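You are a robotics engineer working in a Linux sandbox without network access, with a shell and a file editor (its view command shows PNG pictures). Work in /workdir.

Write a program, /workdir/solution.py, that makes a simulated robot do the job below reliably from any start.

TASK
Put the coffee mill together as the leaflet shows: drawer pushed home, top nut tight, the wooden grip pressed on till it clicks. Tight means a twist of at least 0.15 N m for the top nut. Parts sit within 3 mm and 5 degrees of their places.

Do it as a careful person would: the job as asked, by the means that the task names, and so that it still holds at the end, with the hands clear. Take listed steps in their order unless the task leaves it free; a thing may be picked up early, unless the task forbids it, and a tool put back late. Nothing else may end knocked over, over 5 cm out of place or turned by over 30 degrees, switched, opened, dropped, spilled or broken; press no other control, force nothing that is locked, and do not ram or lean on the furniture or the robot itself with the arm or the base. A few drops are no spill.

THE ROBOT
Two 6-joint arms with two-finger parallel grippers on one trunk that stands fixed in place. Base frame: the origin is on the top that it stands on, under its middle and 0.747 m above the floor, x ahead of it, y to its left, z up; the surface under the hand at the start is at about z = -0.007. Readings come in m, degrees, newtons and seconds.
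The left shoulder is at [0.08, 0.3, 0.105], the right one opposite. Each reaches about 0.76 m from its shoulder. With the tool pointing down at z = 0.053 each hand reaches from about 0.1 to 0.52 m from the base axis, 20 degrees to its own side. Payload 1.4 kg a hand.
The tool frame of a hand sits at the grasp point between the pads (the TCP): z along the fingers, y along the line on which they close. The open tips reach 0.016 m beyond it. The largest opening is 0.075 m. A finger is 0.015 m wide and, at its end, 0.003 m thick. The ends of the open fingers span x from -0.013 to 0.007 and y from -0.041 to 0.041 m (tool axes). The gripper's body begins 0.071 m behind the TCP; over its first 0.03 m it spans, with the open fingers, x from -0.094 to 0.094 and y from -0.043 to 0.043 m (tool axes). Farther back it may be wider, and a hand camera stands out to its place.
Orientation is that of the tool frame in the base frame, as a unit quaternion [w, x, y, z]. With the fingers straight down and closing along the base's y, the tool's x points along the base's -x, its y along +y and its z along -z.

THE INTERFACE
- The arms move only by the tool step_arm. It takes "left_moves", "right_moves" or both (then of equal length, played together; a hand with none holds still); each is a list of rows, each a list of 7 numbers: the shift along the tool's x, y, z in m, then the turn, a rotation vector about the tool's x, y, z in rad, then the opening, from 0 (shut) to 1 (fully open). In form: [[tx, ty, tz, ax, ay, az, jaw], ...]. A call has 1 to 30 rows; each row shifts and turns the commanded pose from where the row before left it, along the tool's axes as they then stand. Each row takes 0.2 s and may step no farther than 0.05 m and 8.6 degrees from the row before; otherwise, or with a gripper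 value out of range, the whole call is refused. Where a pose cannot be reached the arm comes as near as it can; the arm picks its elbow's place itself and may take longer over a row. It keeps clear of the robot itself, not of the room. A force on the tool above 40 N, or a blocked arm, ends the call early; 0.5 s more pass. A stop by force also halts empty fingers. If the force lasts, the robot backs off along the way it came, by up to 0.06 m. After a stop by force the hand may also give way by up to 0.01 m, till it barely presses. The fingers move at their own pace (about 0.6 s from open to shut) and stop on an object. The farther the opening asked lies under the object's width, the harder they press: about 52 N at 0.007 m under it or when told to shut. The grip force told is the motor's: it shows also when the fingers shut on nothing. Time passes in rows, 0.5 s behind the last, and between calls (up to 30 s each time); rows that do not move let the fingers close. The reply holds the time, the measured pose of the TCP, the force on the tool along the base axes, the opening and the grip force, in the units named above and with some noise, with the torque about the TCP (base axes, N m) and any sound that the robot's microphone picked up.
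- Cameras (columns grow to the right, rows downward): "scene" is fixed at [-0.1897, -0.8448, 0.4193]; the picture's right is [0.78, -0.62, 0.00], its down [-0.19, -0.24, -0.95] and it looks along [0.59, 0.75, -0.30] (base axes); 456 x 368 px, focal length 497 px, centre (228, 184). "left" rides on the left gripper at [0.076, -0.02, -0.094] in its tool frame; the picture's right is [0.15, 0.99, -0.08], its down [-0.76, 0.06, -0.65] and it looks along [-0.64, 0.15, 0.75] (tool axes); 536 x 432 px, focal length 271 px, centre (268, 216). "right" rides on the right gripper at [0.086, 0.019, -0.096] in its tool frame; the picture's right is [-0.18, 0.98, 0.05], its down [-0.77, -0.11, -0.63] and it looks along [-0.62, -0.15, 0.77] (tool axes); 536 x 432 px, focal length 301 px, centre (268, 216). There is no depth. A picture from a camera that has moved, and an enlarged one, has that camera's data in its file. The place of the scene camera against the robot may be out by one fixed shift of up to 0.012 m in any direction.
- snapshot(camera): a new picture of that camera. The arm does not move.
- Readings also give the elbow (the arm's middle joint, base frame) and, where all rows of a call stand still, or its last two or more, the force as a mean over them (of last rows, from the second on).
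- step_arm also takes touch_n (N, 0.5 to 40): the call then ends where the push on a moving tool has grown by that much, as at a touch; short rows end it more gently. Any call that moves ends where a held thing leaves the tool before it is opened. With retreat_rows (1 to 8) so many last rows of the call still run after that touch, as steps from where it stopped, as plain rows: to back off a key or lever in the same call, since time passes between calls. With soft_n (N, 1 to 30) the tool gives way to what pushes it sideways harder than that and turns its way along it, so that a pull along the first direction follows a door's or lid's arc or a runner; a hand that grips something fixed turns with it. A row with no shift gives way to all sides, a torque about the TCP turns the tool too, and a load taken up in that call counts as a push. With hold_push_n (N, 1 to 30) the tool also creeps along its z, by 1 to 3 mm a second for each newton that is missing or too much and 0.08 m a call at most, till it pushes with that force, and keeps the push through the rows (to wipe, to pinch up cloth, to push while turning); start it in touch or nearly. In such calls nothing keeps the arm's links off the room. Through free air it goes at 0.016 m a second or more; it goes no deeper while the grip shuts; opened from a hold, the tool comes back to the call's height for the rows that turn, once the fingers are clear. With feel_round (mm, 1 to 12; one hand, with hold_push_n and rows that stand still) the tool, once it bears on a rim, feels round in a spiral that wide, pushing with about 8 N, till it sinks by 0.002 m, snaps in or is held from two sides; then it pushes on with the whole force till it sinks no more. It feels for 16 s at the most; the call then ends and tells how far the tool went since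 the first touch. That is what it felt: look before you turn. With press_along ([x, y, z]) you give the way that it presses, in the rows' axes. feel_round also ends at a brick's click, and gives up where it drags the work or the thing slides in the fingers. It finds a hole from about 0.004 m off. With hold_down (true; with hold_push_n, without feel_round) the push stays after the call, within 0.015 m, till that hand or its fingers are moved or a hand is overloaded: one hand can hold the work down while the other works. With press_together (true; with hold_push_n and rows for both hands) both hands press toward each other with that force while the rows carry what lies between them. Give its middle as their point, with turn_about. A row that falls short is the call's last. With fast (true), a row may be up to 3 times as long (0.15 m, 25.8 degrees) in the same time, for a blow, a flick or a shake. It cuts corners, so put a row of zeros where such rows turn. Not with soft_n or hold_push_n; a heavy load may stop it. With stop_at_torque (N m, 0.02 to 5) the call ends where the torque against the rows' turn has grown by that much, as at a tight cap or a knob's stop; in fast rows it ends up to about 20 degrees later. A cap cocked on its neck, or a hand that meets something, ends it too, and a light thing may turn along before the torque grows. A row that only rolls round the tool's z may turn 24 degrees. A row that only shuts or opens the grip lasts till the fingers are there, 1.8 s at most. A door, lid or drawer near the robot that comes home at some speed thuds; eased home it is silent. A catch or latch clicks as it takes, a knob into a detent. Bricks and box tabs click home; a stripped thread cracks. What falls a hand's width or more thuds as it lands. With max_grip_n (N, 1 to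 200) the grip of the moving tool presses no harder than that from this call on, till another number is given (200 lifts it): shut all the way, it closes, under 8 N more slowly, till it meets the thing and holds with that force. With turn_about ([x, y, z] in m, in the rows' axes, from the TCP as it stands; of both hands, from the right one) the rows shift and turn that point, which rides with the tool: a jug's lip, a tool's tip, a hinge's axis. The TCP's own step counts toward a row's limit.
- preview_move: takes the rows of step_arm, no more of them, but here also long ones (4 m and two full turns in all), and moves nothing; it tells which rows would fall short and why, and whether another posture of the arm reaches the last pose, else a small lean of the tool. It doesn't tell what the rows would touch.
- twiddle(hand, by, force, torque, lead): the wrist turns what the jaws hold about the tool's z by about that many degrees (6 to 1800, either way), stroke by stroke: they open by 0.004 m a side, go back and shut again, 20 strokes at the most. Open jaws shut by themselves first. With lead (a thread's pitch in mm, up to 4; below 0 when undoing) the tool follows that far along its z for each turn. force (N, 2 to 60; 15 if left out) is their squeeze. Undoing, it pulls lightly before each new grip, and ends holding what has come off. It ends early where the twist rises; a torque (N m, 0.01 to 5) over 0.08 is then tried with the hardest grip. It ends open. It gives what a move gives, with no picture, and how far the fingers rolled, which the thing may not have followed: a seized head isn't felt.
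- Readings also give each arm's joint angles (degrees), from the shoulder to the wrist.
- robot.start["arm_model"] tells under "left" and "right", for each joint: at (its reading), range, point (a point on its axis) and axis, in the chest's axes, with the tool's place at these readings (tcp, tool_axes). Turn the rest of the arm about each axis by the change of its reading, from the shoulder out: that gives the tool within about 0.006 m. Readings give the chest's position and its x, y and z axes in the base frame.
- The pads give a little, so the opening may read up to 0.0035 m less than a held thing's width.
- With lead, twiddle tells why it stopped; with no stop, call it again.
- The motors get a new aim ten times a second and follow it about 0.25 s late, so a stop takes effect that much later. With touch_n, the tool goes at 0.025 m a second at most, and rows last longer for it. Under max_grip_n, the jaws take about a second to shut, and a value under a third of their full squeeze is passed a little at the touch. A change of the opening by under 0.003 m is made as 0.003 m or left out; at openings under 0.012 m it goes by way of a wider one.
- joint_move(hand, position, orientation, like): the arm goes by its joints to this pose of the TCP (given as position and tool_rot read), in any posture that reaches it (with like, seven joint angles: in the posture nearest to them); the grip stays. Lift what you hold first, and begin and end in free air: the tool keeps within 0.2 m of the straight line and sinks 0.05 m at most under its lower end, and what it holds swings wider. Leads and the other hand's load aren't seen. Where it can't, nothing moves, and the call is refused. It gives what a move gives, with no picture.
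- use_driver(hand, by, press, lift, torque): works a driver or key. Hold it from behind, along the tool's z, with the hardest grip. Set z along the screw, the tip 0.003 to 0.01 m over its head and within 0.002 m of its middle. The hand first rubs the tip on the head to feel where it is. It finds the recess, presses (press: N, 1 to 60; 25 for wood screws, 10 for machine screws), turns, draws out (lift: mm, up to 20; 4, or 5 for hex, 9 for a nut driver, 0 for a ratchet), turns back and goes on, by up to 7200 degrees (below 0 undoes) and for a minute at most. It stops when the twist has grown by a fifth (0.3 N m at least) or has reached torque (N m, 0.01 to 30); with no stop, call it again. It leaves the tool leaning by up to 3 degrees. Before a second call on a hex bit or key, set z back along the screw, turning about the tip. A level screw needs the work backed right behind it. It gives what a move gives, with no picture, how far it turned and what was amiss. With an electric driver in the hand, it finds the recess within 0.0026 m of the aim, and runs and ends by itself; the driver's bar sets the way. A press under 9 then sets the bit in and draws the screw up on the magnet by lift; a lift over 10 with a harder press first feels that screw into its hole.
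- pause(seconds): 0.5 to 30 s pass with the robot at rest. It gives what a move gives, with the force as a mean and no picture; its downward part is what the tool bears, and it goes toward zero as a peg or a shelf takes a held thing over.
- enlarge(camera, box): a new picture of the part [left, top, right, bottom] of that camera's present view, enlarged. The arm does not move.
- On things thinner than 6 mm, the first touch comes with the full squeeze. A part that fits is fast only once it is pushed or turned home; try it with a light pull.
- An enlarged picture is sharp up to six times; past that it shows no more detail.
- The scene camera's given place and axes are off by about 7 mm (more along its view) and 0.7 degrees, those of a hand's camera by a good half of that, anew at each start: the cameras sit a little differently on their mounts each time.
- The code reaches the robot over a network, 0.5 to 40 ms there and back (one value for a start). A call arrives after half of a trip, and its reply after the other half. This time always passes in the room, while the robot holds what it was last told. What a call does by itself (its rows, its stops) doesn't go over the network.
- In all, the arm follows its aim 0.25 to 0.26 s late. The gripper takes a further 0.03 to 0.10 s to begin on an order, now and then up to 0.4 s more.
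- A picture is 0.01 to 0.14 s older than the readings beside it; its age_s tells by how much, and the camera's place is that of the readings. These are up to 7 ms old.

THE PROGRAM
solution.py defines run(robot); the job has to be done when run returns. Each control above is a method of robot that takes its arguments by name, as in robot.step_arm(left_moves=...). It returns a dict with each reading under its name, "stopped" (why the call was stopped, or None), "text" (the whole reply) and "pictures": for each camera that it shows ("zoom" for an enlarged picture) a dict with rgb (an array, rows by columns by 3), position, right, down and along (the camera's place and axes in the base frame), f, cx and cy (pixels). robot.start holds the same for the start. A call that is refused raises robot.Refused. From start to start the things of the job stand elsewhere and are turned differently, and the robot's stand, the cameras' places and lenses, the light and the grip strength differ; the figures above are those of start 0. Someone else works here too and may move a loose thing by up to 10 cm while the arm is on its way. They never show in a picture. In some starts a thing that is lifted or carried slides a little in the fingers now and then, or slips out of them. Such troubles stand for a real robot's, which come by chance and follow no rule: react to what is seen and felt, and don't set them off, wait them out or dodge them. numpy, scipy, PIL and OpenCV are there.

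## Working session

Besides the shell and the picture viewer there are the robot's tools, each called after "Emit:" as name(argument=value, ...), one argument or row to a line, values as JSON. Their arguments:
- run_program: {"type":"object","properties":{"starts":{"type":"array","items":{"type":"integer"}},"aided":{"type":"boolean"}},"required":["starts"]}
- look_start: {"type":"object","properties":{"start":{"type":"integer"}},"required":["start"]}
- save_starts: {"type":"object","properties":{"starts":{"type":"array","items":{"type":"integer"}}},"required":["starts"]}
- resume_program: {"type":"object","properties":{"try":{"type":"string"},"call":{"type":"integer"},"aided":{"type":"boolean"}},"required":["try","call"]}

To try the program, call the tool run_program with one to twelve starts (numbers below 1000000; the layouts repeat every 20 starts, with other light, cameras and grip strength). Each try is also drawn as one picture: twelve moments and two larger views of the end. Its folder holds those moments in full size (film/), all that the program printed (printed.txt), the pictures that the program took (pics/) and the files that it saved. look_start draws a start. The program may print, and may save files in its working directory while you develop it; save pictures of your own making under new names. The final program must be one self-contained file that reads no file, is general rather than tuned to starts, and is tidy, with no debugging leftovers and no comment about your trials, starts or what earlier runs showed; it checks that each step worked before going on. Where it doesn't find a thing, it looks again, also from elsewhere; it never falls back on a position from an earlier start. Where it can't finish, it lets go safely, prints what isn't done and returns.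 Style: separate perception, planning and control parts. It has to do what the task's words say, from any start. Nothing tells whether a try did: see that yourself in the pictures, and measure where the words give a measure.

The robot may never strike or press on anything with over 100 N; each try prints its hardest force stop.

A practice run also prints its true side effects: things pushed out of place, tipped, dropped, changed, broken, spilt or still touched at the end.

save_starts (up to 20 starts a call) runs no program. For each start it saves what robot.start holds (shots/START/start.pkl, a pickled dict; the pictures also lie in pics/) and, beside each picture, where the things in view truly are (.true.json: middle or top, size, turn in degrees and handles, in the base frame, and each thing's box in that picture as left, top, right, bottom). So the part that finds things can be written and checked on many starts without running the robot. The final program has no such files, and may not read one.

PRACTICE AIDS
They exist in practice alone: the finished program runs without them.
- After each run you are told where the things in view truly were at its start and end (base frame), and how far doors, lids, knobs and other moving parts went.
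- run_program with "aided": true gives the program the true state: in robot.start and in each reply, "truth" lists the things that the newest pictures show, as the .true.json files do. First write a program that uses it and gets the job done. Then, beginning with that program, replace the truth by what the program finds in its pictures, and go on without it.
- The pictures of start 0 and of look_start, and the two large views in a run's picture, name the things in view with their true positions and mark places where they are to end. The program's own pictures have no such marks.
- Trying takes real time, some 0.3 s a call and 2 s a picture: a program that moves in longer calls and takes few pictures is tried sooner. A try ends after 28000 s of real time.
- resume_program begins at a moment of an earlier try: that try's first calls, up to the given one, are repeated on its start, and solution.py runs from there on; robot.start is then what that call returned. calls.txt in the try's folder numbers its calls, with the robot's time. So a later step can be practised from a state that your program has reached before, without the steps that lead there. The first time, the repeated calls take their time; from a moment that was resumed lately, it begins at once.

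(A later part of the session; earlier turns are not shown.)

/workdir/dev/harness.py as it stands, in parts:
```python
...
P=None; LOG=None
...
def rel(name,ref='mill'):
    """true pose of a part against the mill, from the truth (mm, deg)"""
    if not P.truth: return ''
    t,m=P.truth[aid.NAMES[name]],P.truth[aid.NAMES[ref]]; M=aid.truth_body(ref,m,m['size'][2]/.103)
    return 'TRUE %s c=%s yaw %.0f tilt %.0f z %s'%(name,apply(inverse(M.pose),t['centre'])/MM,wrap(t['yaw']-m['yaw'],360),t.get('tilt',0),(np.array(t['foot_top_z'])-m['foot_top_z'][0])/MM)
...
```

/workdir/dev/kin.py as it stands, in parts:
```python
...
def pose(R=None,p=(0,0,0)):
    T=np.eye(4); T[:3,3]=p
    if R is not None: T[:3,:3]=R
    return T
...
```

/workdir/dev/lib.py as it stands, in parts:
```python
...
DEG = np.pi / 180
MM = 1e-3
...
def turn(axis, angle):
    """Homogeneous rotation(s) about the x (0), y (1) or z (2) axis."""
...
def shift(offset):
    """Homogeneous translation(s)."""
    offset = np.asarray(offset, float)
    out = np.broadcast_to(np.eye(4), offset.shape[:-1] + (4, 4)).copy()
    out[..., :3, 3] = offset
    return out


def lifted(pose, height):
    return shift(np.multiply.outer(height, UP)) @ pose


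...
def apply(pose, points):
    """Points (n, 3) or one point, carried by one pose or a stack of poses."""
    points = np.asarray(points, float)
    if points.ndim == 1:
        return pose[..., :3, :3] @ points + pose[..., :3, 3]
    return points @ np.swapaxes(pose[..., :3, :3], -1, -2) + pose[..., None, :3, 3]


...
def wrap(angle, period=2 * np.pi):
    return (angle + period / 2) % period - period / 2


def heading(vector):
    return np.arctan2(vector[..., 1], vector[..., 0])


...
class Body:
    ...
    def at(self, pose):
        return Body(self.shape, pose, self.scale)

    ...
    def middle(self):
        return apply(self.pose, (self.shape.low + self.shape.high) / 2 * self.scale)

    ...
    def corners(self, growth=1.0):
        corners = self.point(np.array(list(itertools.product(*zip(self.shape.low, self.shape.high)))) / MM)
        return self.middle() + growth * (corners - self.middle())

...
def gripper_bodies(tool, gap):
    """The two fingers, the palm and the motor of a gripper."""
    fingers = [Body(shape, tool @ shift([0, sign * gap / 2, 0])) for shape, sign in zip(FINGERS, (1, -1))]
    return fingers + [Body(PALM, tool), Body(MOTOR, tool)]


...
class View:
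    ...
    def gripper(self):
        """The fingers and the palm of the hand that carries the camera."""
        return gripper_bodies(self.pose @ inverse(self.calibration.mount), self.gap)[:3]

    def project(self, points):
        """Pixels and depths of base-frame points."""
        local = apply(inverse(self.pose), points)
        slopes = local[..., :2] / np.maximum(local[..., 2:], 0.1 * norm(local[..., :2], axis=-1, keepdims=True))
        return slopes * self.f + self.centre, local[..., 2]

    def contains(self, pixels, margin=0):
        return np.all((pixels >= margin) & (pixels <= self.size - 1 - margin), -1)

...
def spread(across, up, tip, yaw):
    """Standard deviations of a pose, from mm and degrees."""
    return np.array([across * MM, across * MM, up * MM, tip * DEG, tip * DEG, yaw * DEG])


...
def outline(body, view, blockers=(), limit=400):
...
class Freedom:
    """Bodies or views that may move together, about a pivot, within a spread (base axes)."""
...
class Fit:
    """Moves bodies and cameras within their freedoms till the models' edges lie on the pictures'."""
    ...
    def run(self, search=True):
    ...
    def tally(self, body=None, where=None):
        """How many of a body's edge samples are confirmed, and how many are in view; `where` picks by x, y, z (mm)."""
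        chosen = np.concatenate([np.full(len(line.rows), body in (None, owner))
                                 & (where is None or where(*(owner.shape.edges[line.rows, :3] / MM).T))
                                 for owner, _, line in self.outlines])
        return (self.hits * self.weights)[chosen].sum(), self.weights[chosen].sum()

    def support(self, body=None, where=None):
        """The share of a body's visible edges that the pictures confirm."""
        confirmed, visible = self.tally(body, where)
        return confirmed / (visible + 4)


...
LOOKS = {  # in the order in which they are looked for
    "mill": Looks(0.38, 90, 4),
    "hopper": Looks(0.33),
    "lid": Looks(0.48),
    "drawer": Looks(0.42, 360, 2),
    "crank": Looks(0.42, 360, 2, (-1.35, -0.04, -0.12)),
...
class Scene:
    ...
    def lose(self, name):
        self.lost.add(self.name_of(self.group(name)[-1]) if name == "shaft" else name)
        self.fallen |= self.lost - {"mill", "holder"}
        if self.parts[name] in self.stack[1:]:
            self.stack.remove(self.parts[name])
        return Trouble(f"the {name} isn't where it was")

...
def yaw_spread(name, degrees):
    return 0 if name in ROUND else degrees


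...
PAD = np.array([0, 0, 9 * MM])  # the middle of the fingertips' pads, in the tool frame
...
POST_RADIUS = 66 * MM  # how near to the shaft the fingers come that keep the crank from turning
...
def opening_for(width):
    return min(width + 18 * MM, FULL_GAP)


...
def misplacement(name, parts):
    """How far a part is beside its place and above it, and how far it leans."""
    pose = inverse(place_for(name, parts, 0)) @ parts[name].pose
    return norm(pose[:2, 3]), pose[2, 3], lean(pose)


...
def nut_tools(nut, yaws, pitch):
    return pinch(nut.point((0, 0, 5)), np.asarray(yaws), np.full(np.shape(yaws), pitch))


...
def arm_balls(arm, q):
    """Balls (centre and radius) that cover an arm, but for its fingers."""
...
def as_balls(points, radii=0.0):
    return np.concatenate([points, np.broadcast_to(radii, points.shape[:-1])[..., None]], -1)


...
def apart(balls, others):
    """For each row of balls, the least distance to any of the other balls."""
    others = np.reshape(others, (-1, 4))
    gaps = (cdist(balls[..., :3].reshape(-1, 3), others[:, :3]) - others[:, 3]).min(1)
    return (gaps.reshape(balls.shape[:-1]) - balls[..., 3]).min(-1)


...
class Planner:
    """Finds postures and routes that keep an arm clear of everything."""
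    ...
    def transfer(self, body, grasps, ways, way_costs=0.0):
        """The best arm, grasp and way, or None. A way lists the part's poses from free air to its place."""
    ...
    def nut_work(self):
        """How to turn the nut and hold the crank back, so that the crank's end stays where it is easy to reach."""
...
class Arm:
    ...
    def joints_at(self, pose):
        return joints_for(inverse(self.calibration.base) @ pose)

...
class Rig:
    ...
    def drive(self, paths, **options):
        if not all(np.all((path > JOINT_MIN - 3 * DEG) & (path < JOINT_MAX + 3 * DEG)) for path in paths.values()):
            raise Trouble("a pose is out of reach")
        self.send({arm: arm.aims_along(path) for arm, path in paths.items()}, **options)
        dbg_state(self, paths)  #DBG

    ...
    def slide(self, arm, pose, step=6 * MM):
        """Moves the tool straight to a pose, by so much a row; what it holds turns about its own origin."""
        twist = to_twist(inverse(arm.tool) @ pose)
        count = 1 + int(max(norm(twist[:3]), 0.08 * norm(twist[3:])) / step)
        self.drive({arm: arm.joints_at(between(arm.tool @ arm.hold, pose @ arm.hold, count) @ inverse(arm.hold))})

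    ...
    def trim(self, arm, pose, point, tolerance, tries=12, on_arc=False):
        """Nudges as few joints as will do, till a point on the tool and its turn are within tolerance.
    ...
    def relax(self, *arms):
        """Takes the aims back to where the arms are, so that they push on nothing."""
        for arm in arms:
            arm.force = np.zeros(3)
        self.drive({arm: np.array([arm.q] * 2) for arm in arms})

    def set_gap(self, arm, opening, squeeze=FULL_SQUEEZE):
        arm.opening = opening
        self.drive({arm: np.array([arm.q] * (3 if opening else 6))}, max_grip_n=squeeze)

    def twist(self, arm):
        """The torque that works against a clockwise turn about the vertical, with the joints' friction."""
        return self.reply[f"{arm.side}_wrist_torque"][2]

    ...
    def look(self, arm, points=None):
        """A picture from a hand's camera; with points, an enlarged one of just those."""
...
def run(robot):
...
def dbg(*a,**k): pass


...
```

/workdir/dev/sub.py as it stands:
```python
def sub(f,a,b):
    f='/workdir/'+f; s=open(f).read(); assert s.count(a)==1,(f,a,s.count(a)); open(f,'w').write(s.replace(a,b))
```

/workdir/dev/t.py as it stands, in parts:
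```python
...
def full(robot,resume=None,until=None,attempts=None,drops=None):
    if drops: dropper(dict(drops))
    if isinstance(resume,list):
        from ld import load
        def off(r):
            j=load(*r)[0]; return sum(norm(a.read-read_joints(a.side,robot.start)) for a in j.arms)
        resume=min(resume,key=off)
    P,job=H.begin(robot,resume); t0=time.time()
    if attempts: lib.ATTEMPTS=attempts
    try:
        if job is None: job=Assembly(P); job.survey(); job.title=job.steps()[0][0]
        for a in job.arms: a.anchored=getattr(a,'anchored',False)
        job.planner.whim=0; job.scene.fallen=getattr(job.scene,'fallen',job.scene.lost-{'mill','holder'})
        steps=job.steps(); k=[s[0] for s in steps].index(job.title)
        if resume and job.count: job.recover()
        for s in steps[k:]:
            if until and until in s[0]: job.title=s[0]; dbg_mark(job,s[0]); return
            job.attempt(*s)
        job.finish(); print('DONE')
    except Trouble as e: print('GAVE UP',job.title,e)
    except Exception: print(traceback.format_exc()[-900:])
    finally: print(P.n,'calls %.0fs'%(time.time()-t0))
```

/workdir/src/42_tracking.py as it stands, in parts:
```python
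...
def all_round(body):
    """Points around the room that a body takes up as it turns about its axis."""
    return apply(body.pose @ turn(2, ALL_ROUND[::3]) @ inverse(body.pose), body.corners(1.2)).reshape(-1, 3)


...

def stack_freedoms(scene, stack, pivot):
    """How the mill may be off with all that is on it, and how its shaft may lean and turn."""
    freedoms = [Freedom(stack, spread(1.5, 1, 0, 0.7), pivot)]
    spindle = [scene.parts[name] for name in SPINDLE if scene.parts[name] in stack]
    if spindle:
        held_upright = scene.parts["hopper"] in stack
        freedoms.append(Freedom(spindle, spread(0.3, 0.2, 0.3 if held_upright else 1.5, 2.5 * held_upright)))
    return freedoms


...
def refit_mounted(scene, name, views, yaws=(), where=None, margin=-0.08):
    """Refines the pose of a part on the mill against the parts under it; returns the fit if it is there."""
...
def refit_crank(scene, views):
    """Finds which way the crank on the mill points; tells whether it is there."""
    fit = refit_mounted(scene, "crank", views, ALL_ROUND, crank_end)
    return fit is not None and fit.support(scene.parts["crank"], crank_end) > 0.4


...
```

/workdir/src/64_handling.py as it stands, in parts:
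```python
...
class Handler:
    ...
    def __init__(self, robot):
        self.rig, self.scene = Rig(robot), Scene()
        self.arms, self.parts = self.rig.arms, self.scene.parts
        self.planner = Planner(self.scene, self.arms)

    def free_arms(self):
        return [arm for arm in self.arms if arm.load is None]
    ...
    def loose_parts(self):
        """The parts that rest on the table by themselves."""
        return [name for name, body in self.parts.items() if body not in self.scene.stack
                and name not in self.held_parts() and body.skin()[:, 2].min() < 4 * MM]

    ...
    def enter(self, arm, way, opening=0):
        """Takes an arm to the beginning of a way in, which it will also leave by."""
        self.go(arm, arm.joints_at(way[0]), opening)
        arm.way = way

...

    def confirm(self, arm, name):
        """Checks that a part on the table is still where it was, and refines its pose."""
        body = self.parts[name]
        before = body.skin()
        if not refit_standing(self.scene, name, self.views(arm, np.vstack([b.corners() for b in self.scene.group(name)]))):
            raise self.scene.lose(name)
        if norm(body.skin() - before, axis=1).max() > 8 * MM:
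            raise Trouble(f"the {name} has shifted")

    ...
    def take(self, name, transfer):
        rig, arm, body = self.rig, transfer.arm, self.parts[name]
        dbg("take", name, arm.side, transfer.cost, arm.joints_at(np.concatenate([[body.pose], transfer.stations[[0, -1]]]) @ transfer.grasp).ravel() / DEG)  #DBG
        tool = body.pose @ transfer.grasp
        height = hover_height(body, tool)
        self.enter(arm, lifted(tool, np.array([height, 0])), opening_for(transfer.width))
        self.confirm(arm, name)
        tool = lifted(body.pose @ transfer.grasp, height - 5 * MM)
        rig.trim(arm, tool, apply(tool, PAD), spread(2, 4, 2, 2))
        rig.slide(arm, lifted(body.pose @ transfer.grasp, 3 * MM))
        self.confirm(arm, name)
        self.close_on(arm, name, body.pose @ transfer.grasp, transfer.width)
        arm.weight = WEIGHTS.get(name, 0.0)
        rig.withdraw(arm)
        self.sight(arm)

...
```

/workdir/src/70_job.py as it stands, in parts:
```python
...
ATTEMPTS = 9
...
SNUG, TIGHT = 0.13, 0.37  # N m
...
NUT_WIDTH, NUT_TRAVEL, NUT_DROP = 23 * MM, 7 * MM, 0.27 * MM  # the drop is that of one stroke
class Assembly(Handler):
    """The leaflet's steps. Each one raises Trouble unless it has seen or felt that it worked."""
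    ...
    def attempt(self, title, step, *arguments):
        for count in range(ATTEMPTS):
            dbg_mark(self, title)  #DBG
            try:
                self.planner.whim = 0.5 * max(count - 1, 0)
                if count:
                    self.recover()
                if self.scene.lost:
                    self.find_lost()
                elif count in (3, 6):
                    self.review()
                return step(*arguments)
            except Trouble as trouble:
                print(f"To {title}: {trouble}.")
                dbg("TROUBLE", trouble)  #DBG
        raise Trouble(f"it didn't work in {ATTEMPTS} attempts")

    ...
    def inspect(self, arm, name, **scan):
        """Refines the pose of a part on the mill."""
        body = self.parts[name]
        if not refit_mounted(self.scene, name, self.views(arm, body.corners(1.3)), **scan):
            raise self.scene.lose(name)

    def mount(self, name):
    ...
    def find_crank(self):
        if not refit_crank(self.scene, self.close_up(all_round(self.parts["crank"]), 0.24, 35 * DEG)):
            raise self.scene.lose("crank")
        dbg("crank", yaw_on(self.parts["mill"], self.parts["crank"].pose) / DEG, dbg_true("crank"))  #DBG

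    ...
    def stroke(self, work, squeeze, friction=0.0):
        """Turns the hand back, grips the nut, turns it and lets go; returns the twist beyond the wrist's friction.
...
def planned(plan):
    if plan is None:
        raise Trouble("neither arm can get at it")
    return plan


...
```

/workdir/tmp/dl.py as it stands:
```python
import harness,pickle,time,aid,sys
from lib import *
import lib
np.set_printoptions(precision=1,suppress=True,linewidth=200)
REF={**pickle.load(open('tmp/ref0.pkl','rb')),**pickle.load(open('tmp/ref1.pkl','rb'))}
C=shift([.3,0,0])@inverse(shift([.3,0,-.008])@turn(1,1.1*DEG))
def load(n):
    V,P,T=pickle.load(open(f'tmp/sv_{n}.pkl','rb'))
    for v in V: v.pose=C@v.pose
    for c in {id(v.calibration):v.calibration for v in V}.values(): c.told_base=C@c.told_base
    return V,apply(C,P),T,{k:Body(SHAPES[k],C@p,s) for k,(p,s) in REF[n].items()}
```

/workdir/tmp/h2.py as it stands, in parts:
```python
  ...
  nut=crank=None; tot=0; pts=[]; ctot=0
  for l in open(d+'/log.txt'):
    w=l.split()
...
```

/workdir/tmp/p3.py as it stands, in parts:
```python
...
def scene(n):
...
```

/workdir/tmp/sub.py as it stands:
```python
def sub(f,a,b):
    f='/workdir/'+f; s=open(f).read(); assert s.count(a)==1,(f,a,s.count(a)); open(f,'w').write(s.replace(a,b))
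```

View /workdir/tmp/m.png

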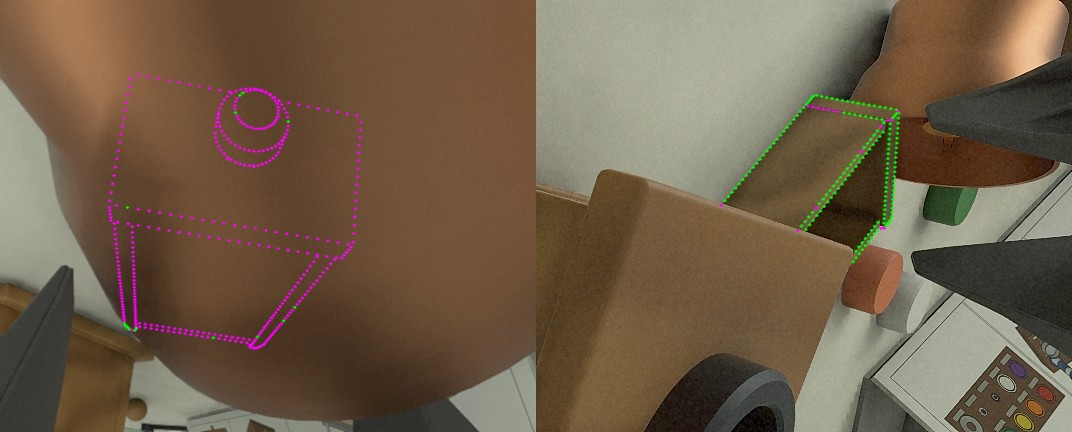

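```bash
cd /workdir && ./ev 046_120 200 900 | cut -c1-160 | head -60; grep -H "MOVED" runs/04[1-6]*/log.txt runs/03[3-9]*/log.txt | sed 's/runs\///; s/\/log.txt//' | cut -c1-150; cat src/32_fit.py
```

```text
208 search drawer .58 [342.1 221.1 19.6 .4]
212 site [297. -2. 1.5] -119.62 cost .52 .52 []
215 take drawer left .02
219 TROUBLE the drawer isn't where it was
219 MARK put the drawer in
238 search drawer .57 [342. 220.8 19.9 .5]
242 site [297.8 -2.7 1.1] -119.72 cost 1.62 1.62 []
244 take drawer left .05
248 TROUBLE the drawer isn't where it was
248 MARK put the drawer in
267 search drawer .56 [341.7 220.6 19.7 .2]
271 site [298.1 -4.8 .4] -120.30 cost 1.16 1.16 []
274 take drawer left .14
278 TROUBLE the drawer isn't where it was
278 MARK put the drawer in
296 search drawer .50 [342.4 220.5 19.6 1.3]
300 site [297.7 -2.5 .9] -119.90 cost 2.05 2.05 []
303 take drawer left .60
307 TROUBLE the drawer isn't where it was
307 MARK put the drawer in
327 search drawer .61 [343.4 220.8 19.8 .6]
331 site [300 0 0] -120.00 cost 3.14 3.38 []
333 take mill right .84
355 site [299.8 -2.1 1.6] -120.00 cost 2.84 2.84 []
358 take drawer left .19
362 TROUBLE the drawer isn't where it was
041_start109:73 106s MOVED mill body [0.401, 0.08, 0.053] [0.421, 0.142, 0.053] -85.00 -87.00
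041_start111:95 142s MOVED mill body [0.294, 0.011, 0.072] [0.3, -0.001, 0.056] -60.00 -60.00
043_start114:139 181s MOVED mill drawer [0.484, 0.148, 0.014] [0.477, 0.097, 0.014] -36.00 -35.00
043_start115:152 220s MOVED mill body [0.329, 0.003, 0.046] [0.326, -0.01, 0.046] -165.00 -151.00
046_start120:131 182s MOVED copper hopper [0.199, 0.221, 0.024] [0.261, 0.247, 0.024] -7.00 -9.00
046_start122:97 142s MOVED mill body [0.383, -0.052, 0.042] [0.443, -0.074, 0.042] -95.00 -94.00
033_start0:176 255s MOVED mill drawer [0.178, 0.046, 0.015] [0.165, 0.056, 0.014] -135.00 -135.00
033_start0:199 275s MOVED mill drawer [0.18, 0.045, 0.014] [0.169, 0.055, 0.013] -136.00 -136.00
033_start1:96 153s MOVED mill drawer [0.251, 0.114, 0.011] [0.199, 0.179, 0.011] -87.00 -88.00
033_start1:181 272s MOVED mill drawer [0.174, 0.039, 0.024] [0.188, 0.031, 0.025] -121.00 -120.00
033_start1:184 274s MOVED mill drawer [0.188, 0.031, 0.025] [0.207, 0.02, 0.024] -120.00 -120.00
033_start1:187 277s MOVED mill drawer [0.207, 0.02, 0.024] [0.234, 0.004, 0.024] -120.00 -120.00
033_start1:191 281s MOVED mill drawer [0.234, 0.004, 0.024] [0.162, 0.044, 0.024] -120.00 -121.00
033_start1:209 298s MOVED mill drawer [0.175, 0.037, 0.024] [0.187, 0.031, 0.024] -120.00 -120.00
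033_start1:212 300s MOVED mill drawer [0.187, 0.031, 0.024] [0.21, 0.018, 0.023] -120.00 -120.00
033_start1:215 303s MOVED mill drawer [0.21, 0.018, 0.023] [0.235, 0.002, 0.024] -120.00 -120.00
034_start0:72 109s MOVED mill body [0.412, -0.075, 0.045] [0.411, -0.019, 0.045] 159.00 161.00
034_start0:373 520s MOVED mill drawer [0.179, 0.06, 0.023] [0.189, 0.05, 0.022] -134.00 -134.00
034_start1:189 239s MOVED mill drawer [0.181, 0.036, 0.024] [0.199, 0.025, 0.023] -120.00 -120.00
034_start1:192 241s MOVED mill drawer [0.199, 0.025, 0.023] [0.229, 0.007, 0.023] -120.00 -120.00
034_start1:207 263s MOVED mill drawer [0.229, 0.007, 0.022] [0.259, -0.01, 0.022] -120.00 -120.00
036_start1:282 416s MOVED ring burr [0.109, -0.102, 0.004] [0.075, -0.167, 0.004] -31.00 -28.00
038_start4:99 150s MOVED mill body [0.225, -0.097, 0.044] [0.166, -0.121, 0.044] 3.00 2.00
# ---------------------------------------------------------------------------
# Perception: fitting shape models to the edges in pictures
# ---------------------------------------------------------------------------

def spread(across, up, tip, yaw):
    """Standard deviations of a pose, from mm and degrees."""
    return np.array([across * MM, across * MM, up * MM, tip * DEG, tip * DEG, yaw * DEG])


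def sample(image, pixels):
    """The image's values at (rows, columns, 2) pixel positions; zero outside it."""
    return cv2.remap(image, pixels.astype(np.float32), None, cv2.INTER_LINEAR)


def gradients(view):
    """The picture's gradient tensor (xx, xy, yy) over brightness and colour, in units of its grain."""
    if "gradients" not in view.cache:
        red, green, blue = np.log(view.rgb.astype(np.float32) + 25).transpose(2, 0, 1)
        tensor = 0
        for channel, blur, floor in (((red + green + blue) / 3, 0.8, 0.0045), (red - blue, 1.1, 0.003),
                                     (green - (red + blue) / 2, 1.1, 0.002)):
            smooth = cv2.GaussianBlur(channel, (0, 0), blur)
            dx, dy = (cv2.Scharr(smooth, cv2.CV_32F, k, 1 - k, scale=1 / 32) for k in (1, 0))
            grain = max(1.3 * float(np.percentile(np.hypot(dx, dy)[::3, ::3], 30)), floor)
            tensor = tensor + np.dstack([dx * dx, dx * dy, dy * dy]) / grain ** 2
        view.cache["gradients"] = tensor
    return view.cache["gradients"]


def edge_strength(view, pixels, normals):
    """How clearly the picture changes across, and not along, an edge."""
    xx, xy, yy = sample(gradients(view), pixels).transpose(2, 0, 1)
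    nx, ny = normals.T[:, :, None].astype(np.float32)
    across = np.maximum(xx * nx * nx + 2 * xy * nx * ny + yy * ny * ny, 0)
    return np.maximum(np.sqrt(across) - 1.5 * np.sqrt(np.maximum(xx + yy - across, 0)) - 1, 0)


@dataclass
class Outline:
    """The visible edge samples of one body in one picture."""
    rows: np.ndarray
    points: np.ndarray
    pixels: np.ndarray
    normals: np.ndarray
    slopes: np.ndarray  # pixels along the normal per metre that the point moves
    weights: np.ndarray


def outline(body, view, blockers=(), limit=400):
    edges = body.shape.edges
    sight = apply(inverse(body.pose), view.pose[:3, 3]) / body.scale - edges[:, :3]
    first, second = (np.einsum("ij,ij->i", edges[:, k:k + 3], sight) > 0 for k in (6, 9))
    rows = np.flatnonzero((first != second) | (first & second & (edges[:, 12] > 0)))
    edges, rim = edges[rows], (first != second)[rows]
    outward = unit(edges[:, 6:9] + edges[:, 9:12])
    sideways = unit(np.cross(edges[:, 3:6], sight[rows]))
    outward[rim] = (sideways * np.sign((sideways * outward).sum(1, keepdims=True)))[rim]
    points = apply(body.pose, (edges[:, :3] + edges[:, 13:] * outward) * body.scale)
    pixels, depth = view.project(points)
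    keep = np.flatnonzero(view.contains(pixels, 3) & (depth > 0.02))
    keep = keep[::1 + len(keep) // (2 * limit)]
    for blocker in (body, *(b for b in blockers if b is not body)):
        probes = points[keep] + 0.3 * MM * outward[keep] @ body.pose[:3, :3].T
        keep = keep[~blocker.hides(probes, view.pose[:3, 3])]
    points, pixels = points[keep], pixels[keep]
    ahead, _ = view.project(points + 1e-4 * edges[keep, 3:6] @ body.pose[:3, :3].T)
    normals = unit(ahead - pixels)[:, ::-1] * [1, -1]
    local = np.c_[normals * view.f, -((pixels - view.centre) * normals).sum(1)] / depth[keep, None]
    weights = np.where(rim, 1.0, np.where(edges[:, 13] > 0, 0.15, 0.7))[keep]
    return Outline(rows[keep], points, pixels, normals, local @ view.pose[:3, :3].T, weights)


@dataclass(eq=False)
class Freedom:
    """Bodies or views that may move together, about a pivot, within a spread (base axes)."""
    members: list
    spread: np.ndarray
    pivot: np.ndarray = None

    def __post_init__(self):
        self.pivot = np.array(self.members[0].pose[:3, 3] if self.pivot is None else self.pivot)

    def move(self, twist):
        motion = about(self.pivot, from_twist(twist))
        self.pivot = self.pivot + twist[:3]
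        for member in self.members:
            member.pose = motion @ member.pose


def camera_freedoms(views):
    return [Freedom([view], spread(1.2, 1.2, 0.2, 0.2)) for view in views]


class Fit:
    """Moves bodies and cameras within their freedoms till the models' edges lie on the pictures'."""

    def __init__(self, bodies, views, freedoms, blockers=(), scale_spread=0.0):
        self.bodies, self.views, self.freedoms = bodies, views, freedoms
        self.blockers = [blocker for blocker in blockers if blocker not in bodies]
        self.spread = np.concatenate([f.spread for f in freedoms] + [[scale_spread]])
        self.state = np.zeros(len(self.spread))  # in units of the spread
        self.random = np.random.default_rng(0)

    def poses(self):
        return [(member, member.pose) for freedom in self.freedoms for member in freedom.members]

    def run(self, search=True):
        if search:
            self.measure(None)
            self.move(self.search())
        for tolerances in ((4, 3, 2, 2), (1.5, 1, 1, 1)):
            self.measure(3 * tolerances[0])
            self.move(self.settle(tolerances))
        return self

    def measure(self, reach):
        """Reads the edge strength along each sample's normal, and how each freedom moves the sample."""
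        self.outlines, slopes = [], []
        for view in self.views:
            for body in self.bodies:
                line = outline(body, view, self.bodies + self.blockers + view.gripper() + view.others)
                columns = [np.c_[line.slopes, np.cross(line.points - f.pivot, line.slopes)]
                           * ((body in f.members) - (view in f.members)) for f in self.freedoms]
                growth = (line.slopes * (line.points - body.pose[:3, 3])).sum(1, keepdims=True)
                if len(line.points):
                    self.outlines.append((body, view, line))
                    slopes.append(np.hstack(columns + [growth]) * self.spread)
        if not slopes:
            raise Trouble("the thing looked for isn't in view")
        self.slopes = np.vstack(slopes)
        self.weights = np.concatenate([line.weights for _, _, line in self.outlines])
        per_metre = np.concatenate([norm(line.slopes, axis=1) for _, _, line in self.outlines])
        self.blur = np.hypot(0.6, 0.17 * MM * per_metre)  # pixels by which a right match may be off
        wanted = 2.7 * np.percentile(norm(self.slopes, axis=1), 90) if reach is None else reach * self.blur.max()
        self.reach = int(np.clip(wanted, 4, 110))
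        steps = np.arange(-self.reach, self.reach + 1)[:, None]
        self.strength = np.vstack([edge_strength(view, line.pixels[:, None] + steps * line.normals[:, None],
                                                 line.normals) for _, view, line in self.outlines])

    def search(self):
        """A particle search over all freedoms, from coarse to fine."""
        pick = np.sort(self.random.permutation(len(self.slopes))[:450])
        slopes, strength = self.slopes[pick].astype(np.float32), self.strength[pick]
        merit = strength / (strength + 3) * self.weights[pick, None].astype(np.float32)
        blur = self.blur[pick]
        values, axes = np.linalg.eigh((slopes / blur[:, None]).T @ (slopes / blur[:, None]) / len(pick))
        particles = self.random.normal(size=(900, len(self.state))) * self.random.uniform(0.2, 1.3, (900, 1))
        start = (np.arange(len(pick)) * merit.shape[1]).astype(np.int32)
        for width in np.geomspace(max(0.45 * np.sqrt(values.sum()), 1.5), 1.2, 9):
            field_ = np.zeros_like(merit)
            sizes = np.round(width * blur).astype(int)
            for size in np.unique(sizes):
                wide = ndimage.maximum_filter1d(merit[sizes == size], size + 1, axis=1)
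                field_[sizes == size] = ndimage.uniform_filter1d(wide, 2 * size + 1, axis=1)
            field_[:, [0, -1]] = field_.mean(1, keepdims=True)
            at = np.clip(particles.astype(np.float32) @ slopes.T + (self.reach + 0.5), 0, 2 * self.reach)
            score = 160 * field_.ravel()[at.astype(np.int32) + start].mean(1) - 0.5 * (particles ** 2).sum(1)
            best = particles[np.argsort(-score)[:40]]
            jitter = np.minimum(0.35, 0.45 * width / np.sqrt(np.maximum(values, 1e-9)))
            noise = self.random.normal(size=(560, len(jitter))) * self.random.uniform(0.2, 1, (560, 1)) * jitter
            particles = np.vstack([best, best[(40 * self.random.random(560) ** 2).astype(int)] + noise @ axes.T])
            particles -= particles @ axes[:, values < 1e-3] @ axes[:, values < 1e-3].T
        return best[0]

    def settle(self, tolerances):
        """Robust least squares on the nearest clear edge of each sample."""
        left, here, right = self.strength[:, :-2], self.strength[:, 1:-1], self.strength[:, 2:]
        merit = np.where((here > left) & (here >= right), here / (here + 3), 0)
        offsets = np.arange(1 - self.reach, self.reach) + np.clip(
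            0.5 * (right - left) / np.maximum(2 * here - left - right, 1e-6), -0.5, 0.5)
        rows, step = np.arange(len(merit)), np.zeros(len(self.state))
        for tolerance in tolerances:
            miss = (offsets - (self.slopes @ step)[:, None]) / (tolerance * self.blur[:, None])
            likely = merit / (1 + 0.5 * miss ** 2) ** 2
            best = likely.argmax(1)
            weight = 0.5 * self.weights * likely[rows, best] / (tolerance * self.blur) ** 2
            step = np.linalg.solve(self.slopes.T * weight @ self.slopes + np.eye(len(step)),
                                   self.slopes.T @ (weight * offsets[rows, best]) - self.state)
        self.misses = offsets[rows, best] - self.slopes @ step
        self.hits = np.minimum(2 * merit[rows, best], 1) * (np.abs(self.misses) < 1.6 * self.blur)
        return step

    def move(self, step):
        self.state += step
        change = step * self.spread
        for k, freedom in enumerate(self.freedoms):
            freedom.move(change[6 * k:6 * k + 6])
        for body in self.bodies:
            body.scale *= 1 + change[-1]

    def tally(self, body=None, where=None):
        """How many of a body's edge samples are confirmed, and how many are in view; `where` picks by x, y, z (mm)."""
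        chosen = np.concatenate([np.full(len(line.rows), body in (None, owner))
                                 & (where is None or where(*(owner.shape.edges[line.rows, :3] / MM).T))
                                 for owner, _, line in self.outlines])
        return (self.hits * self.weights)[chosen].sum(), self.weights[chosen].sum()

    def support(self, body=None, where=None):
        """The share of a body's visible edges that the pictures confirm."""
        confirmed, visible = self.tally(body, where)
        return confirmed / (visible + 4)


def restore(poses):
    for thing, pose in poses:
        thing.pose = pose


def best_fit(bodies, views, freedoms, blockers, least, yaws=(), where=None):
    """Fits ever more loosely till the bodies are well confirmed; None, with nothing moved, if the first one never is.

    It is the first freedom that is loosened and, for several bodies, the second. With `yaws`, the first is also
    tried turned by each of them, and the edges picked by `where` decide.
    """
    best, best_score, best_poses = None, -np.inf, []
    for slacks in [(1, 1), (2.5, 1), (6, 1)] + [(1, 5)] * (len(bodies) > 1):
        for yaw in yaws if len(yaws) and max(slacks) < 5 else [0]:
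            own = [replace(freedom, spread=freedom.spread * slack)
                   for freedom, slack in zip(freedoms, itertools.chain(slacks, itertools.repeat(1)))]
            fit = Fit(bodies, views, own, blockers)
            own[0].move(np.r_[0, 0, 0, yaw * bodies[0].pose[:3, 2]])
            score = fit.run().support() + fit.support(bodies[0]) + 2 * fit.support(bodies[0], where) - 0.03 * max(slacks)
            if score > best_score:
                best, best_score, best_poses = fit, score, fit.poses()
            restore(fit.before)
        if best.support(bodies[0]) > least + 0.2 and best.support() > 0.5:
            break
    dbg_fit(best)  #DBG
    if best.support(bodies[0]) < least:
        return None
    restore(best_poses)
    return best
```

```bash
cd /workdir && cat dev/dl.py dev/ld.py; cat src/36_room.py; sed -n 1,80p src/30_calibration.py
```

```text
import harness as H,glob,lib
from lib import *
def load(run,call,kind='ck'):
    job,truth,start=H.Un(open('/workdir/runs/%s/%s_%04d.pkl'%(run.replace('_start','_').replace('_','_start'),kind,call),'rb')).load()
    job.scene.fallen=getattr(job.scene,'fallen',set()); job.planner.whim=getattr(job.planner,'whim',0)
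    return job,truth
# ---------------------------------------------------------------------------
# Perception: everything but the mill's parts
# ---------------------------------------------------------------------------

def disc(radius):
    steps = np.arange(-int(radius), int(radius) + 1)
    return np.hypot(*np.meshgrid(steps, steps)) <= radius


def boards(points):
    """Points that fill each flat, upright thing on which many of the given points lie."""
    points = points[points[:, 2] > 0.05]
    labels = connected_components(cdist(points, points) < 0.06, directed=False)[1]
    filled = [np.zeros((0, 3))]
    for label in np.flatnonzero(np.bincount(labels) >= 25):
        group = points[labels == label]
        for tolerance in (30 * MM, 12 * MM, 6 * MM):
            middle = group.mean(0)
            normal = np.linalg.svd(group - middle, full_matrices=False)[2][2]
            off = np.abs((group - middle) @ normal)
            group = group[off <= max(tolerance, np.median(off))]
        if np.median(off) < 3 * MM and abs(normal[2]) < 0.8:
            level = unit(np.cross(normal, UP))
            axes = np.array([level, np.cross(level, normal)])
            flat = (group - middle) @ axes.T
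            area = np.array([flat.min(0) - [0.02, 0.08], flat.max(0) + 0.02])
            filled.append(middle + ground_cells(area, 4 * MM)[..., :2].reshape(-1, 2) @ axes)
    return np.vstack(filled)


class Room:
    """Where the table is bare, and how high things may stand elsewhere."""
    CELL = 5 * MM

    def __init__(self, views, points, parts):
        self.cells = ground_cells(WORK_AREA, self.CELL)
        strengths = []
        for view in views:
            mask, pixels = view.open_area(), view.project(self.cells)[0]
            for body in parts:
                view.blank(mask, body.skin(), 4)
            steep = norm(self.cells - view.pose[:3, 3], axis=-1) < 2.6 * view.pose[2, 3]
            strength = np.sqrt(sample(gradients(view), pixels)[..., ::2].sum(-1))
            strengths.append(np.where(steep & (sample(mask, pixels) == 255), strength, np.inf))
        rank = (0.35 * np.isfinite(strengths).sum(0, keepdims=True)).astype(int)
        self.busy = np.take_along_axis(np.sort(strengths, axis=0), rank, 0)[0] > 4
        self.table = np.zeros_like(self.busy)
        points = points[np.min([body.distance(points) for body in parts], axis=0) > 20 * MM]
        self.points = np.vstack([points[(cdist(points, points) < 0.04).sum(1) > 3], boards(points)])
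        self.admit(parts)

    def admit(self, parts):
        """Takes the ground under some parts for bare table, and works out the maps."""
        for body in parts:
            self.table |= self.footprint(body.skin())
        from_parts = ndimage.distance_transform_edt(~self.table) * self.CELL
        busy = self.busy & (from_parts > 14 * MM)
        solid = ndimage.binary_opening(ndimage.binary_closing(busy, disc(2.5)), disc(2.3))
        busy &= solid | (from_parts > 35 * MM)  # thin streaks beside a part are its shadow
        labels = ndimage.label(busy, np.ones((3, 3)))[0]
        busy &= np.bincount(labels.ravel())[labels] > 8
        labels = ndimage.label(~(busy | ndimage.binary_closing(busy, disc(2.5))) | self.table)[0]
        bare = np.isin(labels, labels[self.table])
        inside = ndimage.distance_transform_edt(~bare) * self.CELL
        self.heights = np.where(bare, 0, np.clip(1.4 * (inside - 15 * MM), 20 * MM, 0.25))
        rows, columns, _ = self.index(self.points).round().astype(int)
        within = (rows >= 0) & (rows < bare.shape[0]) & (columns >= 0) & (columns < bare.shape[1])
        np.maximum.at(self.heights, (rows[within], columns[within]), self.points[within, 2])
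        feet = [base[:3, 3] + [0, 0.1 * SIDES[side], 0] for side, base in ARM_BASES.items()]
        surely_table = self.footprint(np.vstack([self.cells[self.table], feet]))
        self.space = np.minimum(ndimage.distance_transform_edt(self.heights < 8 * MM),
                                16 - ndimage.distance_transform_edt(~surely_table) + ndimage.distance_transform_edt(surely_table)) * self.CELL
        free = np.arange(0, 0.45, self.CELL) >= self.heights[..., None] - 2 * MM
        self.field = (ndimage.distance_transform_edt(free) * self.CELL).astype(np.float32) - 2 * MM

    def index(self, points):
        return np.moveaxis((points - self.cells[0, 0]) / self.CELL, -1, 0)

    def footprint(self, points):
        hull = cv2.convexHull(self.index(points)[1::-1].T.round().astype(np.int32))
        return cv2.fillConvexPoly(np.zeros(self.busy.shape, np.uint8), hull, 1) > 0

    def distance(self, points):
        return ndimage.map_coordinates(self.field, self.index(points), order=1, mode="nearest")

    def bare(self, spots):
        """How far the table is bare all round each spot."""
        return ndimage.map_coordinates(self.space, self.index(spots)[:2], order=1)
# ---------------------------------------------------------------------------
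# Perception: pictures and self-calibration
# ---------------------------------------------------------------------------

SAG = np.array([0, 0.04, 0.04, 0.33, 1.1, 1.5]) * DEG  # per N m of gravity torque
BACKLASH = np.array([0.17, 0.03, 0.03, 0.04, 0.06, 0.06]) * DEG
JOINT_NOISE = np.array([0.08, 0.04, 0.04, 0.05, 0.06, 0.06]) * DEG
ERROR_SPREAD = np.tile(np.r_[np.array([0.7, 0.5, 0.5, 2, 2, 2]) * DEG,  # joint offsets
                             [4 * MM] * 3, [0.4 * DEG] * 3,  # camera mount
                             [4 * MM] * 3, np.array([0.4, 0.4, 0.01]) * DEG], 2)  # arm base
ERRORS = len(ERROR_SPREAD)


@dataclass
class Calibration:
    """What turns an arm's motor readings into the true poses of its tool and camera."""
    side: str
    told_base: np.ndarray
    told_mount: np.ndarray
    errors: np.ndarray = field(default_factory=lambda: np.zeros(ERRORS // 2))

    @property
    def mount(self):
        return self.told_mount @ from_twist(self.errors[6:12])

    @property
    def base(self):
        return self.told_base @ from_twist(self.errors[12:])

    def joints(self, read, play):
        return read + self.errors[:6] + SAG * gravity_torques(read) - BACKLASH * play


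class View:
    """One hand camera picture, with the arm's state when it was taken."""

    def __init__(self, picture, calibration, read, play, gap):
        self.rgb = np.ascontiguousarray(picture["rgb"])
        self.f = picture["f"]
        self.centre = np.array([picture["cx"], picture["cy"]]) - 0.5
        self.size = np.array(self.rgb.shape[1::-1])
        self.side, self.calibration = calibration.side, calibration
        self.read, self.play, self.gap = read.copy(), play.copy(), gap
        self.others = []  # bodies of the other hand that may be in the picture
        self.cache = {}
        self.locate()

    def locate(self, joint_error=0.0):
        self.q = self.calibration.joints(self.read, self.play) + joint_error
        self.pose = self.calibration.base @ tool_pose(self.q) @ self.calibration.mount

    def gripper(self):
        """The fingers and the palm of the hand that carries the camera."""
        return gripper_bodies(self.pose @ inverse(self.calibration.mount), self.gap)[:3]

    def project(self, points):
        """Pixels and depths of base-frame points."""
        local = apply(inverse(self.pose), points)
        slopes = local[..., :2] / np.maximum(local[..., 2:], 0.1 * norm(local[..., :2], axis=-1, keepdims=True))
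        return slopes * self.f + self.centre, local[..., 2]

    def contains(self, pixels, margin=0):
        return np.all((pixels >= margin) & (pixels <= self.size - 1 - margin), -1)

    def open_area(self):
        """Mask of the pixels that the camera's own gripper doesn't cover."""
        mask = np.full(self.rgb.shape[:2], 255, np.uint8)
        for body in self.gripper():
            self.blank(mask, apply(body.pose, np.vstack([s.corners for s in body.shape.solids])), self.f / 15)
        return mask

    def blank(self, mask, points, margin):
        """Clears a mask within the outline of some points, and so many pixels around it."""
        pixels, depth = self.project(points)
        if depth.max() > 0.02:
            hull = cv2.convexHull(pixels.astype(np.int32))
            cv2.fillConvexPoly(mask, hull, 0)
            cv2.polylines(mask, [hull], True, 0, int(2 * margin))

cat: dev/dl.py: No such file or directory
```

```bash
cd /workdir && cat tmp/dl.py; cat tmp/p3.py | head -30; cat par; cat > tmp/g1.py <<'EOF'
import sys; sys.path.insert(0,'tmp')
import dl, lib, time
from lib import *
rng=np.random.default_rng(0)
rows=[]
for n in (0,2,5,7,11,14):
    views,pts,truth,ref=dl.load(n)
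    for name,body in ref.items():
        if name=='shaft': continue
        for v in views[2:]:
            px,d=v.project(body.corners())
            if not v.contains(px).all() or d.min()<0 or d.mean()>.55: continue
            out=[]
            for wrong in (0,1):
                a=rng.uniform(0,7); b=body.at(shift([.06*np.cos(a)*wrong,.06*np.sin(a)*wrong,0])@body.pose)
                try:
                    fit=Fit([b],[v],[Freedom([b],spread(3,1,0,yaw_spread(name,3)),b.middle())],[o for o in ref.values() if o is not body]).run()
                    out+=[fit.support(),fit.tally()[1]/outline(b,v).weights.sum()]
                except Trouble: out+=[np.nan,0]
            rows.append((name,d.mean(),*out))
import pickle; pickle.dump(rows,open('tmp/g1.pkl','wb'))
for name in LOOKS:
    r=np.array([x[1:] for x in rows if x[0]==name])
    if len(r): print(name,len(r),np.percentile(r[r[:,2]>.7,1],[0,2,10,50]).round(2),np.percentile(r[r[:,4]>.7,3],[50,75,90]).round(2))
EOF
time ./py tmp/g1.py
```

```text
import harness,pickle,time,aid,sys
from lib import *
import lib
np.set_printoptions(precision=1,suppress=True,linewidth=200)
REF={**pickle.load(open('tmp/ref0.pkl','rb')),**pickle.load(open('tmp/ref1.pkl','rb'))}
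C=shift([.3,0,0])@inverse(shift([.3,0,-.008])@turn(1,1.1*DEG))
def load(n):
    V,P,T=pickle.load(open(f'tmp/sv_{n}.pkl','rb'))
    for v in V: v.pose=C@v.pose
    for c in {id(v.calibration):v.calibration for v in V}.values(): c.told_base=C@c.told_base
    return V,apply(C,P),T,{k:Body(SHAPES[k],C@p,s) for k,(p,s) in REF[n].items()}
from dl import *
import os
VERB=int(os.environ.get('V',0))
class A(Arm):
    def __init__(s,side,cal):
        s.side=side; s.calibration=cal; s.play=np.zeros(6); s.gap=s.opening=0; s.load=None; s._q=SURVEY[-1]*[SIDES[side],1,1,1,SIDES[side],SIDES[side]]
    q=property(lambda s:s._q)
def scene(n):
    S=harness.Un(open(f'tmp/sc_{n}.pkl','rb')).load(); V=load(n)[0]
    arms=[A(v.side,v.calibration) for v in V[:2]]; return S,arms,Planner(S,arms)
def why(S,arms,pl,n):
    b=S.parts[n]; g=grasps_for(n,b); T=b.pose@g.tools; T=np.stack([T,lifted(T,hover_height(b,T))]); gap=opening_for(g.width)
    print('WHY',n,b.middle()/MM,'yaw',heading(b.pose[:3,0])/DEG)
    for arm in arms:
        q=arm.joints_at(T); c=posture_cost(q); ks=np.flatnonzero(np.isfinite(c)); print(' ',arm.side,len(ks),'reachable; best room',np.nanmax(joint_room(q).min(0))/DEG)
        if len(ks):
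            cl=np.array([pl.clearance(arm,x[ks],gap,part=b) for x in q])
            for k in ks[np.argsort(-cl.min(0))[:4]]:
                d={m:min(nearest([o],arm_balls(arm,q[:,k])).min(),nearest([o],finger_balls(arm,q[:,k],gap)).min() if o is not b else 1) for m,o in S.parts.items()}
                B=arm_balls(arm,q[:,k]); d['room']=(S.room.distance(B[...,:3])-B[...,3]).min(); F=finger_balls(arm,q[:,k],gap); d['roomF']=S.room.distance(F[...,:3]).min()
                print('    pitch %.0f'%(np.arcsin(-T[0,k][2,0])/DEG),'c %.1f'%c[k],cl[:,list(ks).index(k)]/MM,{m:round(v/MM) for m,v in d.items() if v<.008},(q[0,k]/DEG).round())
def play(S,arms,pl):
    out=[]; parts=S.parts
    def do(n,m,tag=''):
        if m is None: out.append('%s%s:NONE!!'%(tag,n)); VERB and why(S,arms,pl,n); return
        T=m.stations[-1]@m.grasp
        out.append('%s%s:%s%.1f'%(tag,n[:3],m.arm.side[0].upper(),m.cost))
        if VERB: print('  ',n,m.arm.side,'cost %.1f'%m.cost,m.stations[-1][:3,3]/MM,'yaw %.0f'%(heading(m.stations[-1][:3,0])/DEG),'pitch %.0f'%(np.arcsin(-T[2,0])/DEG),(m.arm.joints_at(parts[n].pose@m.grasp)/DEG).round(),(m.arm.joints_at(T)/DEG).round())
        parts[n].pose=m.stations[-1]
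    fixed={'holder','shaft'}
#!/bin/bash
# par script : runs it on layouts 0-9 and 10-19 side by side
export OMP_NUM_THREADS=1 OPENBLAS_NUM_THREADS=1
./py $1 $(seq 0 9) > tmp/o0 2>&1 & ./py $1 $(seq 10 19) > tmp/o1 2>&1; wait; cat tmp/o0 tmp/o1Traceback (most recent call last):
  File "/workdir/tmp/g1.py", line 17, in <module>
    fit=Fit([b],[v],[Freedom([b],spread(3,1,0,yaw_spread(name,3)),b.middle())],[o for o in ref.values() if o is not body]).run()
  File "/workdir/dev/lib.py", line 792, in run
    self.measure(None)
    ~~~~~~~~~~~~^^^^^^
  File "/workdir/dev/lib.py", line 804, in measure
    line = outline(body, view, self.bodies + self.blockers + view.gripper() + view.others)
                                                                              ^^^^^^^^^^^
AttributeError: 'View' object has no attribute 'others'

real	0m1.822s
user	0m1.443s
sys	0m0.245s
```

```bash
cd /workdir && sed -i 's/for v in V: v.pose=C@v.pose/for v in V: v.pose=C@v.pose; v.others=[]/' tmp/dl.py && time ./py tmp/g1.py
```

```text
mill 66 [0.5 0.5 0.6 0.7] [0.1 0.1 0.1]
hopper 59 [0.5 0.5 0.6 0.7] [0.1 0.1 0.1]
lid 77 [0.6 0.7 0.8 0.8] [0.1 0.1 0.1]
drawer 70 [0.5 0.5 0.6 0.7] [0.1 0.1 0.2]
crank 66 [0.5 0.5 0.6 0.7] [0.  0.1 0.1]
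collar 87 [0.4 0.6 0.7 0.8] [0.  0.1 0.1]
holder 89 [0.7 0.7 0.8 0.9] [0.1 0.2 0.3]
grip 89 [0.7 0.7 0.8 0.9] [0.  0.  0.1]
nut 85 [0.6 0.6 0.6 0.7] [0.  0.  0.1]
ring 82 [0.3 0.3 0.4 0.5] [0.  0.1 0.1]
real	0m53.593s
user	1m41.614s
sys	0m0.304s
```

```bash
cd /workdir && cat > tmp/e.py <<'EOF'
from sub import sub
sub('src/42_tracking.py','''def stack_freedoms(''','''def is_gone(scene, name, view):
    """Whether a picture plainly shows a part's place on the table, and the part isn't there."""
    body = copy.copy(scene.parts[name])
    others = [other for other in scene.parts.values() if other is not scene.parts[name]]
    pixels, depth = view.project(body.corners())
    if not (view.contains(pixels).all() and 0 < depth.mean() < 0.55):
        return False
    if len(outline(body, view, others + view.gripper() + view.others).rows) <= 0.7 * len(outline(body, view).rows):
        return False
    fit = Fit([body], [view], [Freedom([body], spread(3, 1, 0, yaw_spread(name, 3)), body.middle())], others).run()
    dbg("glance", name, view.side, fit.support(), level=3)  #DBG
    return fit.support() < 0.55 * LOOKS[name].support


def stack_freedoms(''')
sub('src/64_handling.py','''    def confirm(self, arm, name):''','''    def glance(self):
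        """Looks whether the loose parts that are in plain view are still where they were."""
        for arm in self.arms:
            view, other = self.rig.look(arm), self.planner.other(arm)
            view.others = gripper_bodies(other.tool, other.gap)
            for name in sorted(set(self.loose_parts()) - self.doubted):
                sight_line = as_balls(np.linspace(view.pose[:3, 3], self.parts[name].middle(), 20))
                if apart(sight_line, arm_balls(other, other.q)) > 0 and is_gone(self.scene, name, view):
                    self.doubted.add(name)
                    raise self.scene.lose(name)

    def confirm(self, arm, name):''')
sub('src/64_handling.py','''        self.planner = Planner(self.scene, self.arms)
''','''        self.planner = Planner(self.scene, self.arms)
        self.doubted = set()  # the parts that a glance has missed during this step, rightly or not
''')
sub('src/64_handling.py','''        self.confirm(arm, name)
        tool = lifted(body.pose @ transfer.grasp, height - 5 * MM)''','''        self.confirm(arm, name)
        self.glance()
        tool = lifted(body.pose @ transfer.grasp, height - 5 * MM)''')
sub('src/70_job.py','''                elif count in (3, 6):''','''                if count in (3, 6):''')
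sub('src/70_job.py','''        for count in range(ATTEMPTS):
''','''        self.doubted.clear()
        for count in range(ATTEMPTS):
''')
EOF
./py tmp/e.py && python3 build.py && sed -i "s/job.planner.whim=0; /job.planner.whim=0; job.doubted=set(); /" dev/t.py && cat > solution.py <<'EOF'
import sys; sys.path.insert(0,'/workdir/dev')
from t import *
def yaw(n): return H.P.truth[H.aid.NAMES[n]]['yaw']
def fine(s,work,friction,sense,stop):
    rig, arm, helper, nut = s.rig, work.arm, s.planner.other(work.arm), s.parts["nut"]
    tools = nut_tools(nut, work.yaw + sense*np.linspace(52,-52,27)*DEG, work.pitch); path = arm.joints_at(tools)
    rig.drive({arm: path[norm(path - arm.q, axis=1).argmin()::-1]})
    rig.trim(arm, tools[0], apply(tools[0], PAD), spread(1.2, 1.2, 1.5, 3), tries=6)
    rig.set_gap(arm, 0); done=False
    with contextlib.suppress(Slip):
        for k,leg in enumerate(np.linspace(path[:-1], path[1:], 3, axis=1)):
            rig.drive({arm: np.vstack([leg[1:], leg[[-1, -1, -1]]]), helper: helper.joints_at(work.post[[1, 1]])})
            tw=sense*rig.twist(arm)-friction
            dbg('fine',sense,k,'%.3f'%tw,yaw('nut'),yaw('crank'),yaw('shaft'),yaw('mill'),arm.gap/MM,heading(arm.tool[:3,1])/DEG,*rig.reply[arm.side+'_ft_force'],*((nut.middle()-arm.tool[:3,3])/MM),*(helper.tool[:3,3]/MM),*((arm.aim-arm.read)/DEG))
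            if stop(): done=True; break
            helper.force = sense*max(tw, 0) / POST_RADIUS * apply(turn(2, work.azimuth), [0, 1, 0]); arm.force = -helper.force
    rig.relax(arm, helper); rig.set_gap(arm, opening_for(NUT_WIDTH))
    return done
def tighten(s):
    s.mount("nut"); s.find_crank()
    rig, nut, work = s.rig, s.parts["nut"], planned(s.planner.nut_work())
    arm, helper = work.arm, s.planner.other(work.arm)
    c0=round((yaw('crank')-yaw('shaft'))/60)*60; cam=lambda: wrap(yaw('crank')-yaw('shaft')-c0,360)
    s.enter(helper, work.post); rig.slide(helper, work.post[1]); s.enter(arm, work.way, opening_for(NUT_WIDTH)); s.inspect(arm, "nut")
    rig.slide(arm, nut_tools(nut, work.yaw, work.pitch))
    friction=s.stroke(work,0); firm=False
    for k in range(40):
        firm=firm or misplacement("nut", s.parts)[1] < 1.5 * MM - NUT_TRAVEL
        if firm:
            if fine(s,work,friction,1,lambda:cam()>23): break
        else:
            tw=s.stroke(work,15,friction); firm=tw>SNUG and k>14
            dbg("stroke", k, tw, np.array(misplacement("nut", s.parts)) / [MM, MM, DEG], rel("nut"), friction)
        nut.pose = lifted(nut.pose, -NUT_DROP)
        if k==2: refit_crank(s.scene, s.views(arm, all_round(s.parts["crank"])))
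        if k%4==0 or firm: refit_mounted(s.scene, "nut", s.views(arm, nut.corners(1.6)))
    for k in range(5):
        if fine(s,work,friction,-1,lambda:cam()<-8): break
Assembly.tighten_nut=tighten
steps=Assembly.steps
Assembly.steps=lambda s:[x for x in steps(s) if 'lid' not in x[0] and 'collar' not in x[0]]
def run(robot): full(robot,attempts=7)
EOF
cp solution.py tmp/exp4.py
```

```text
(no output)
```

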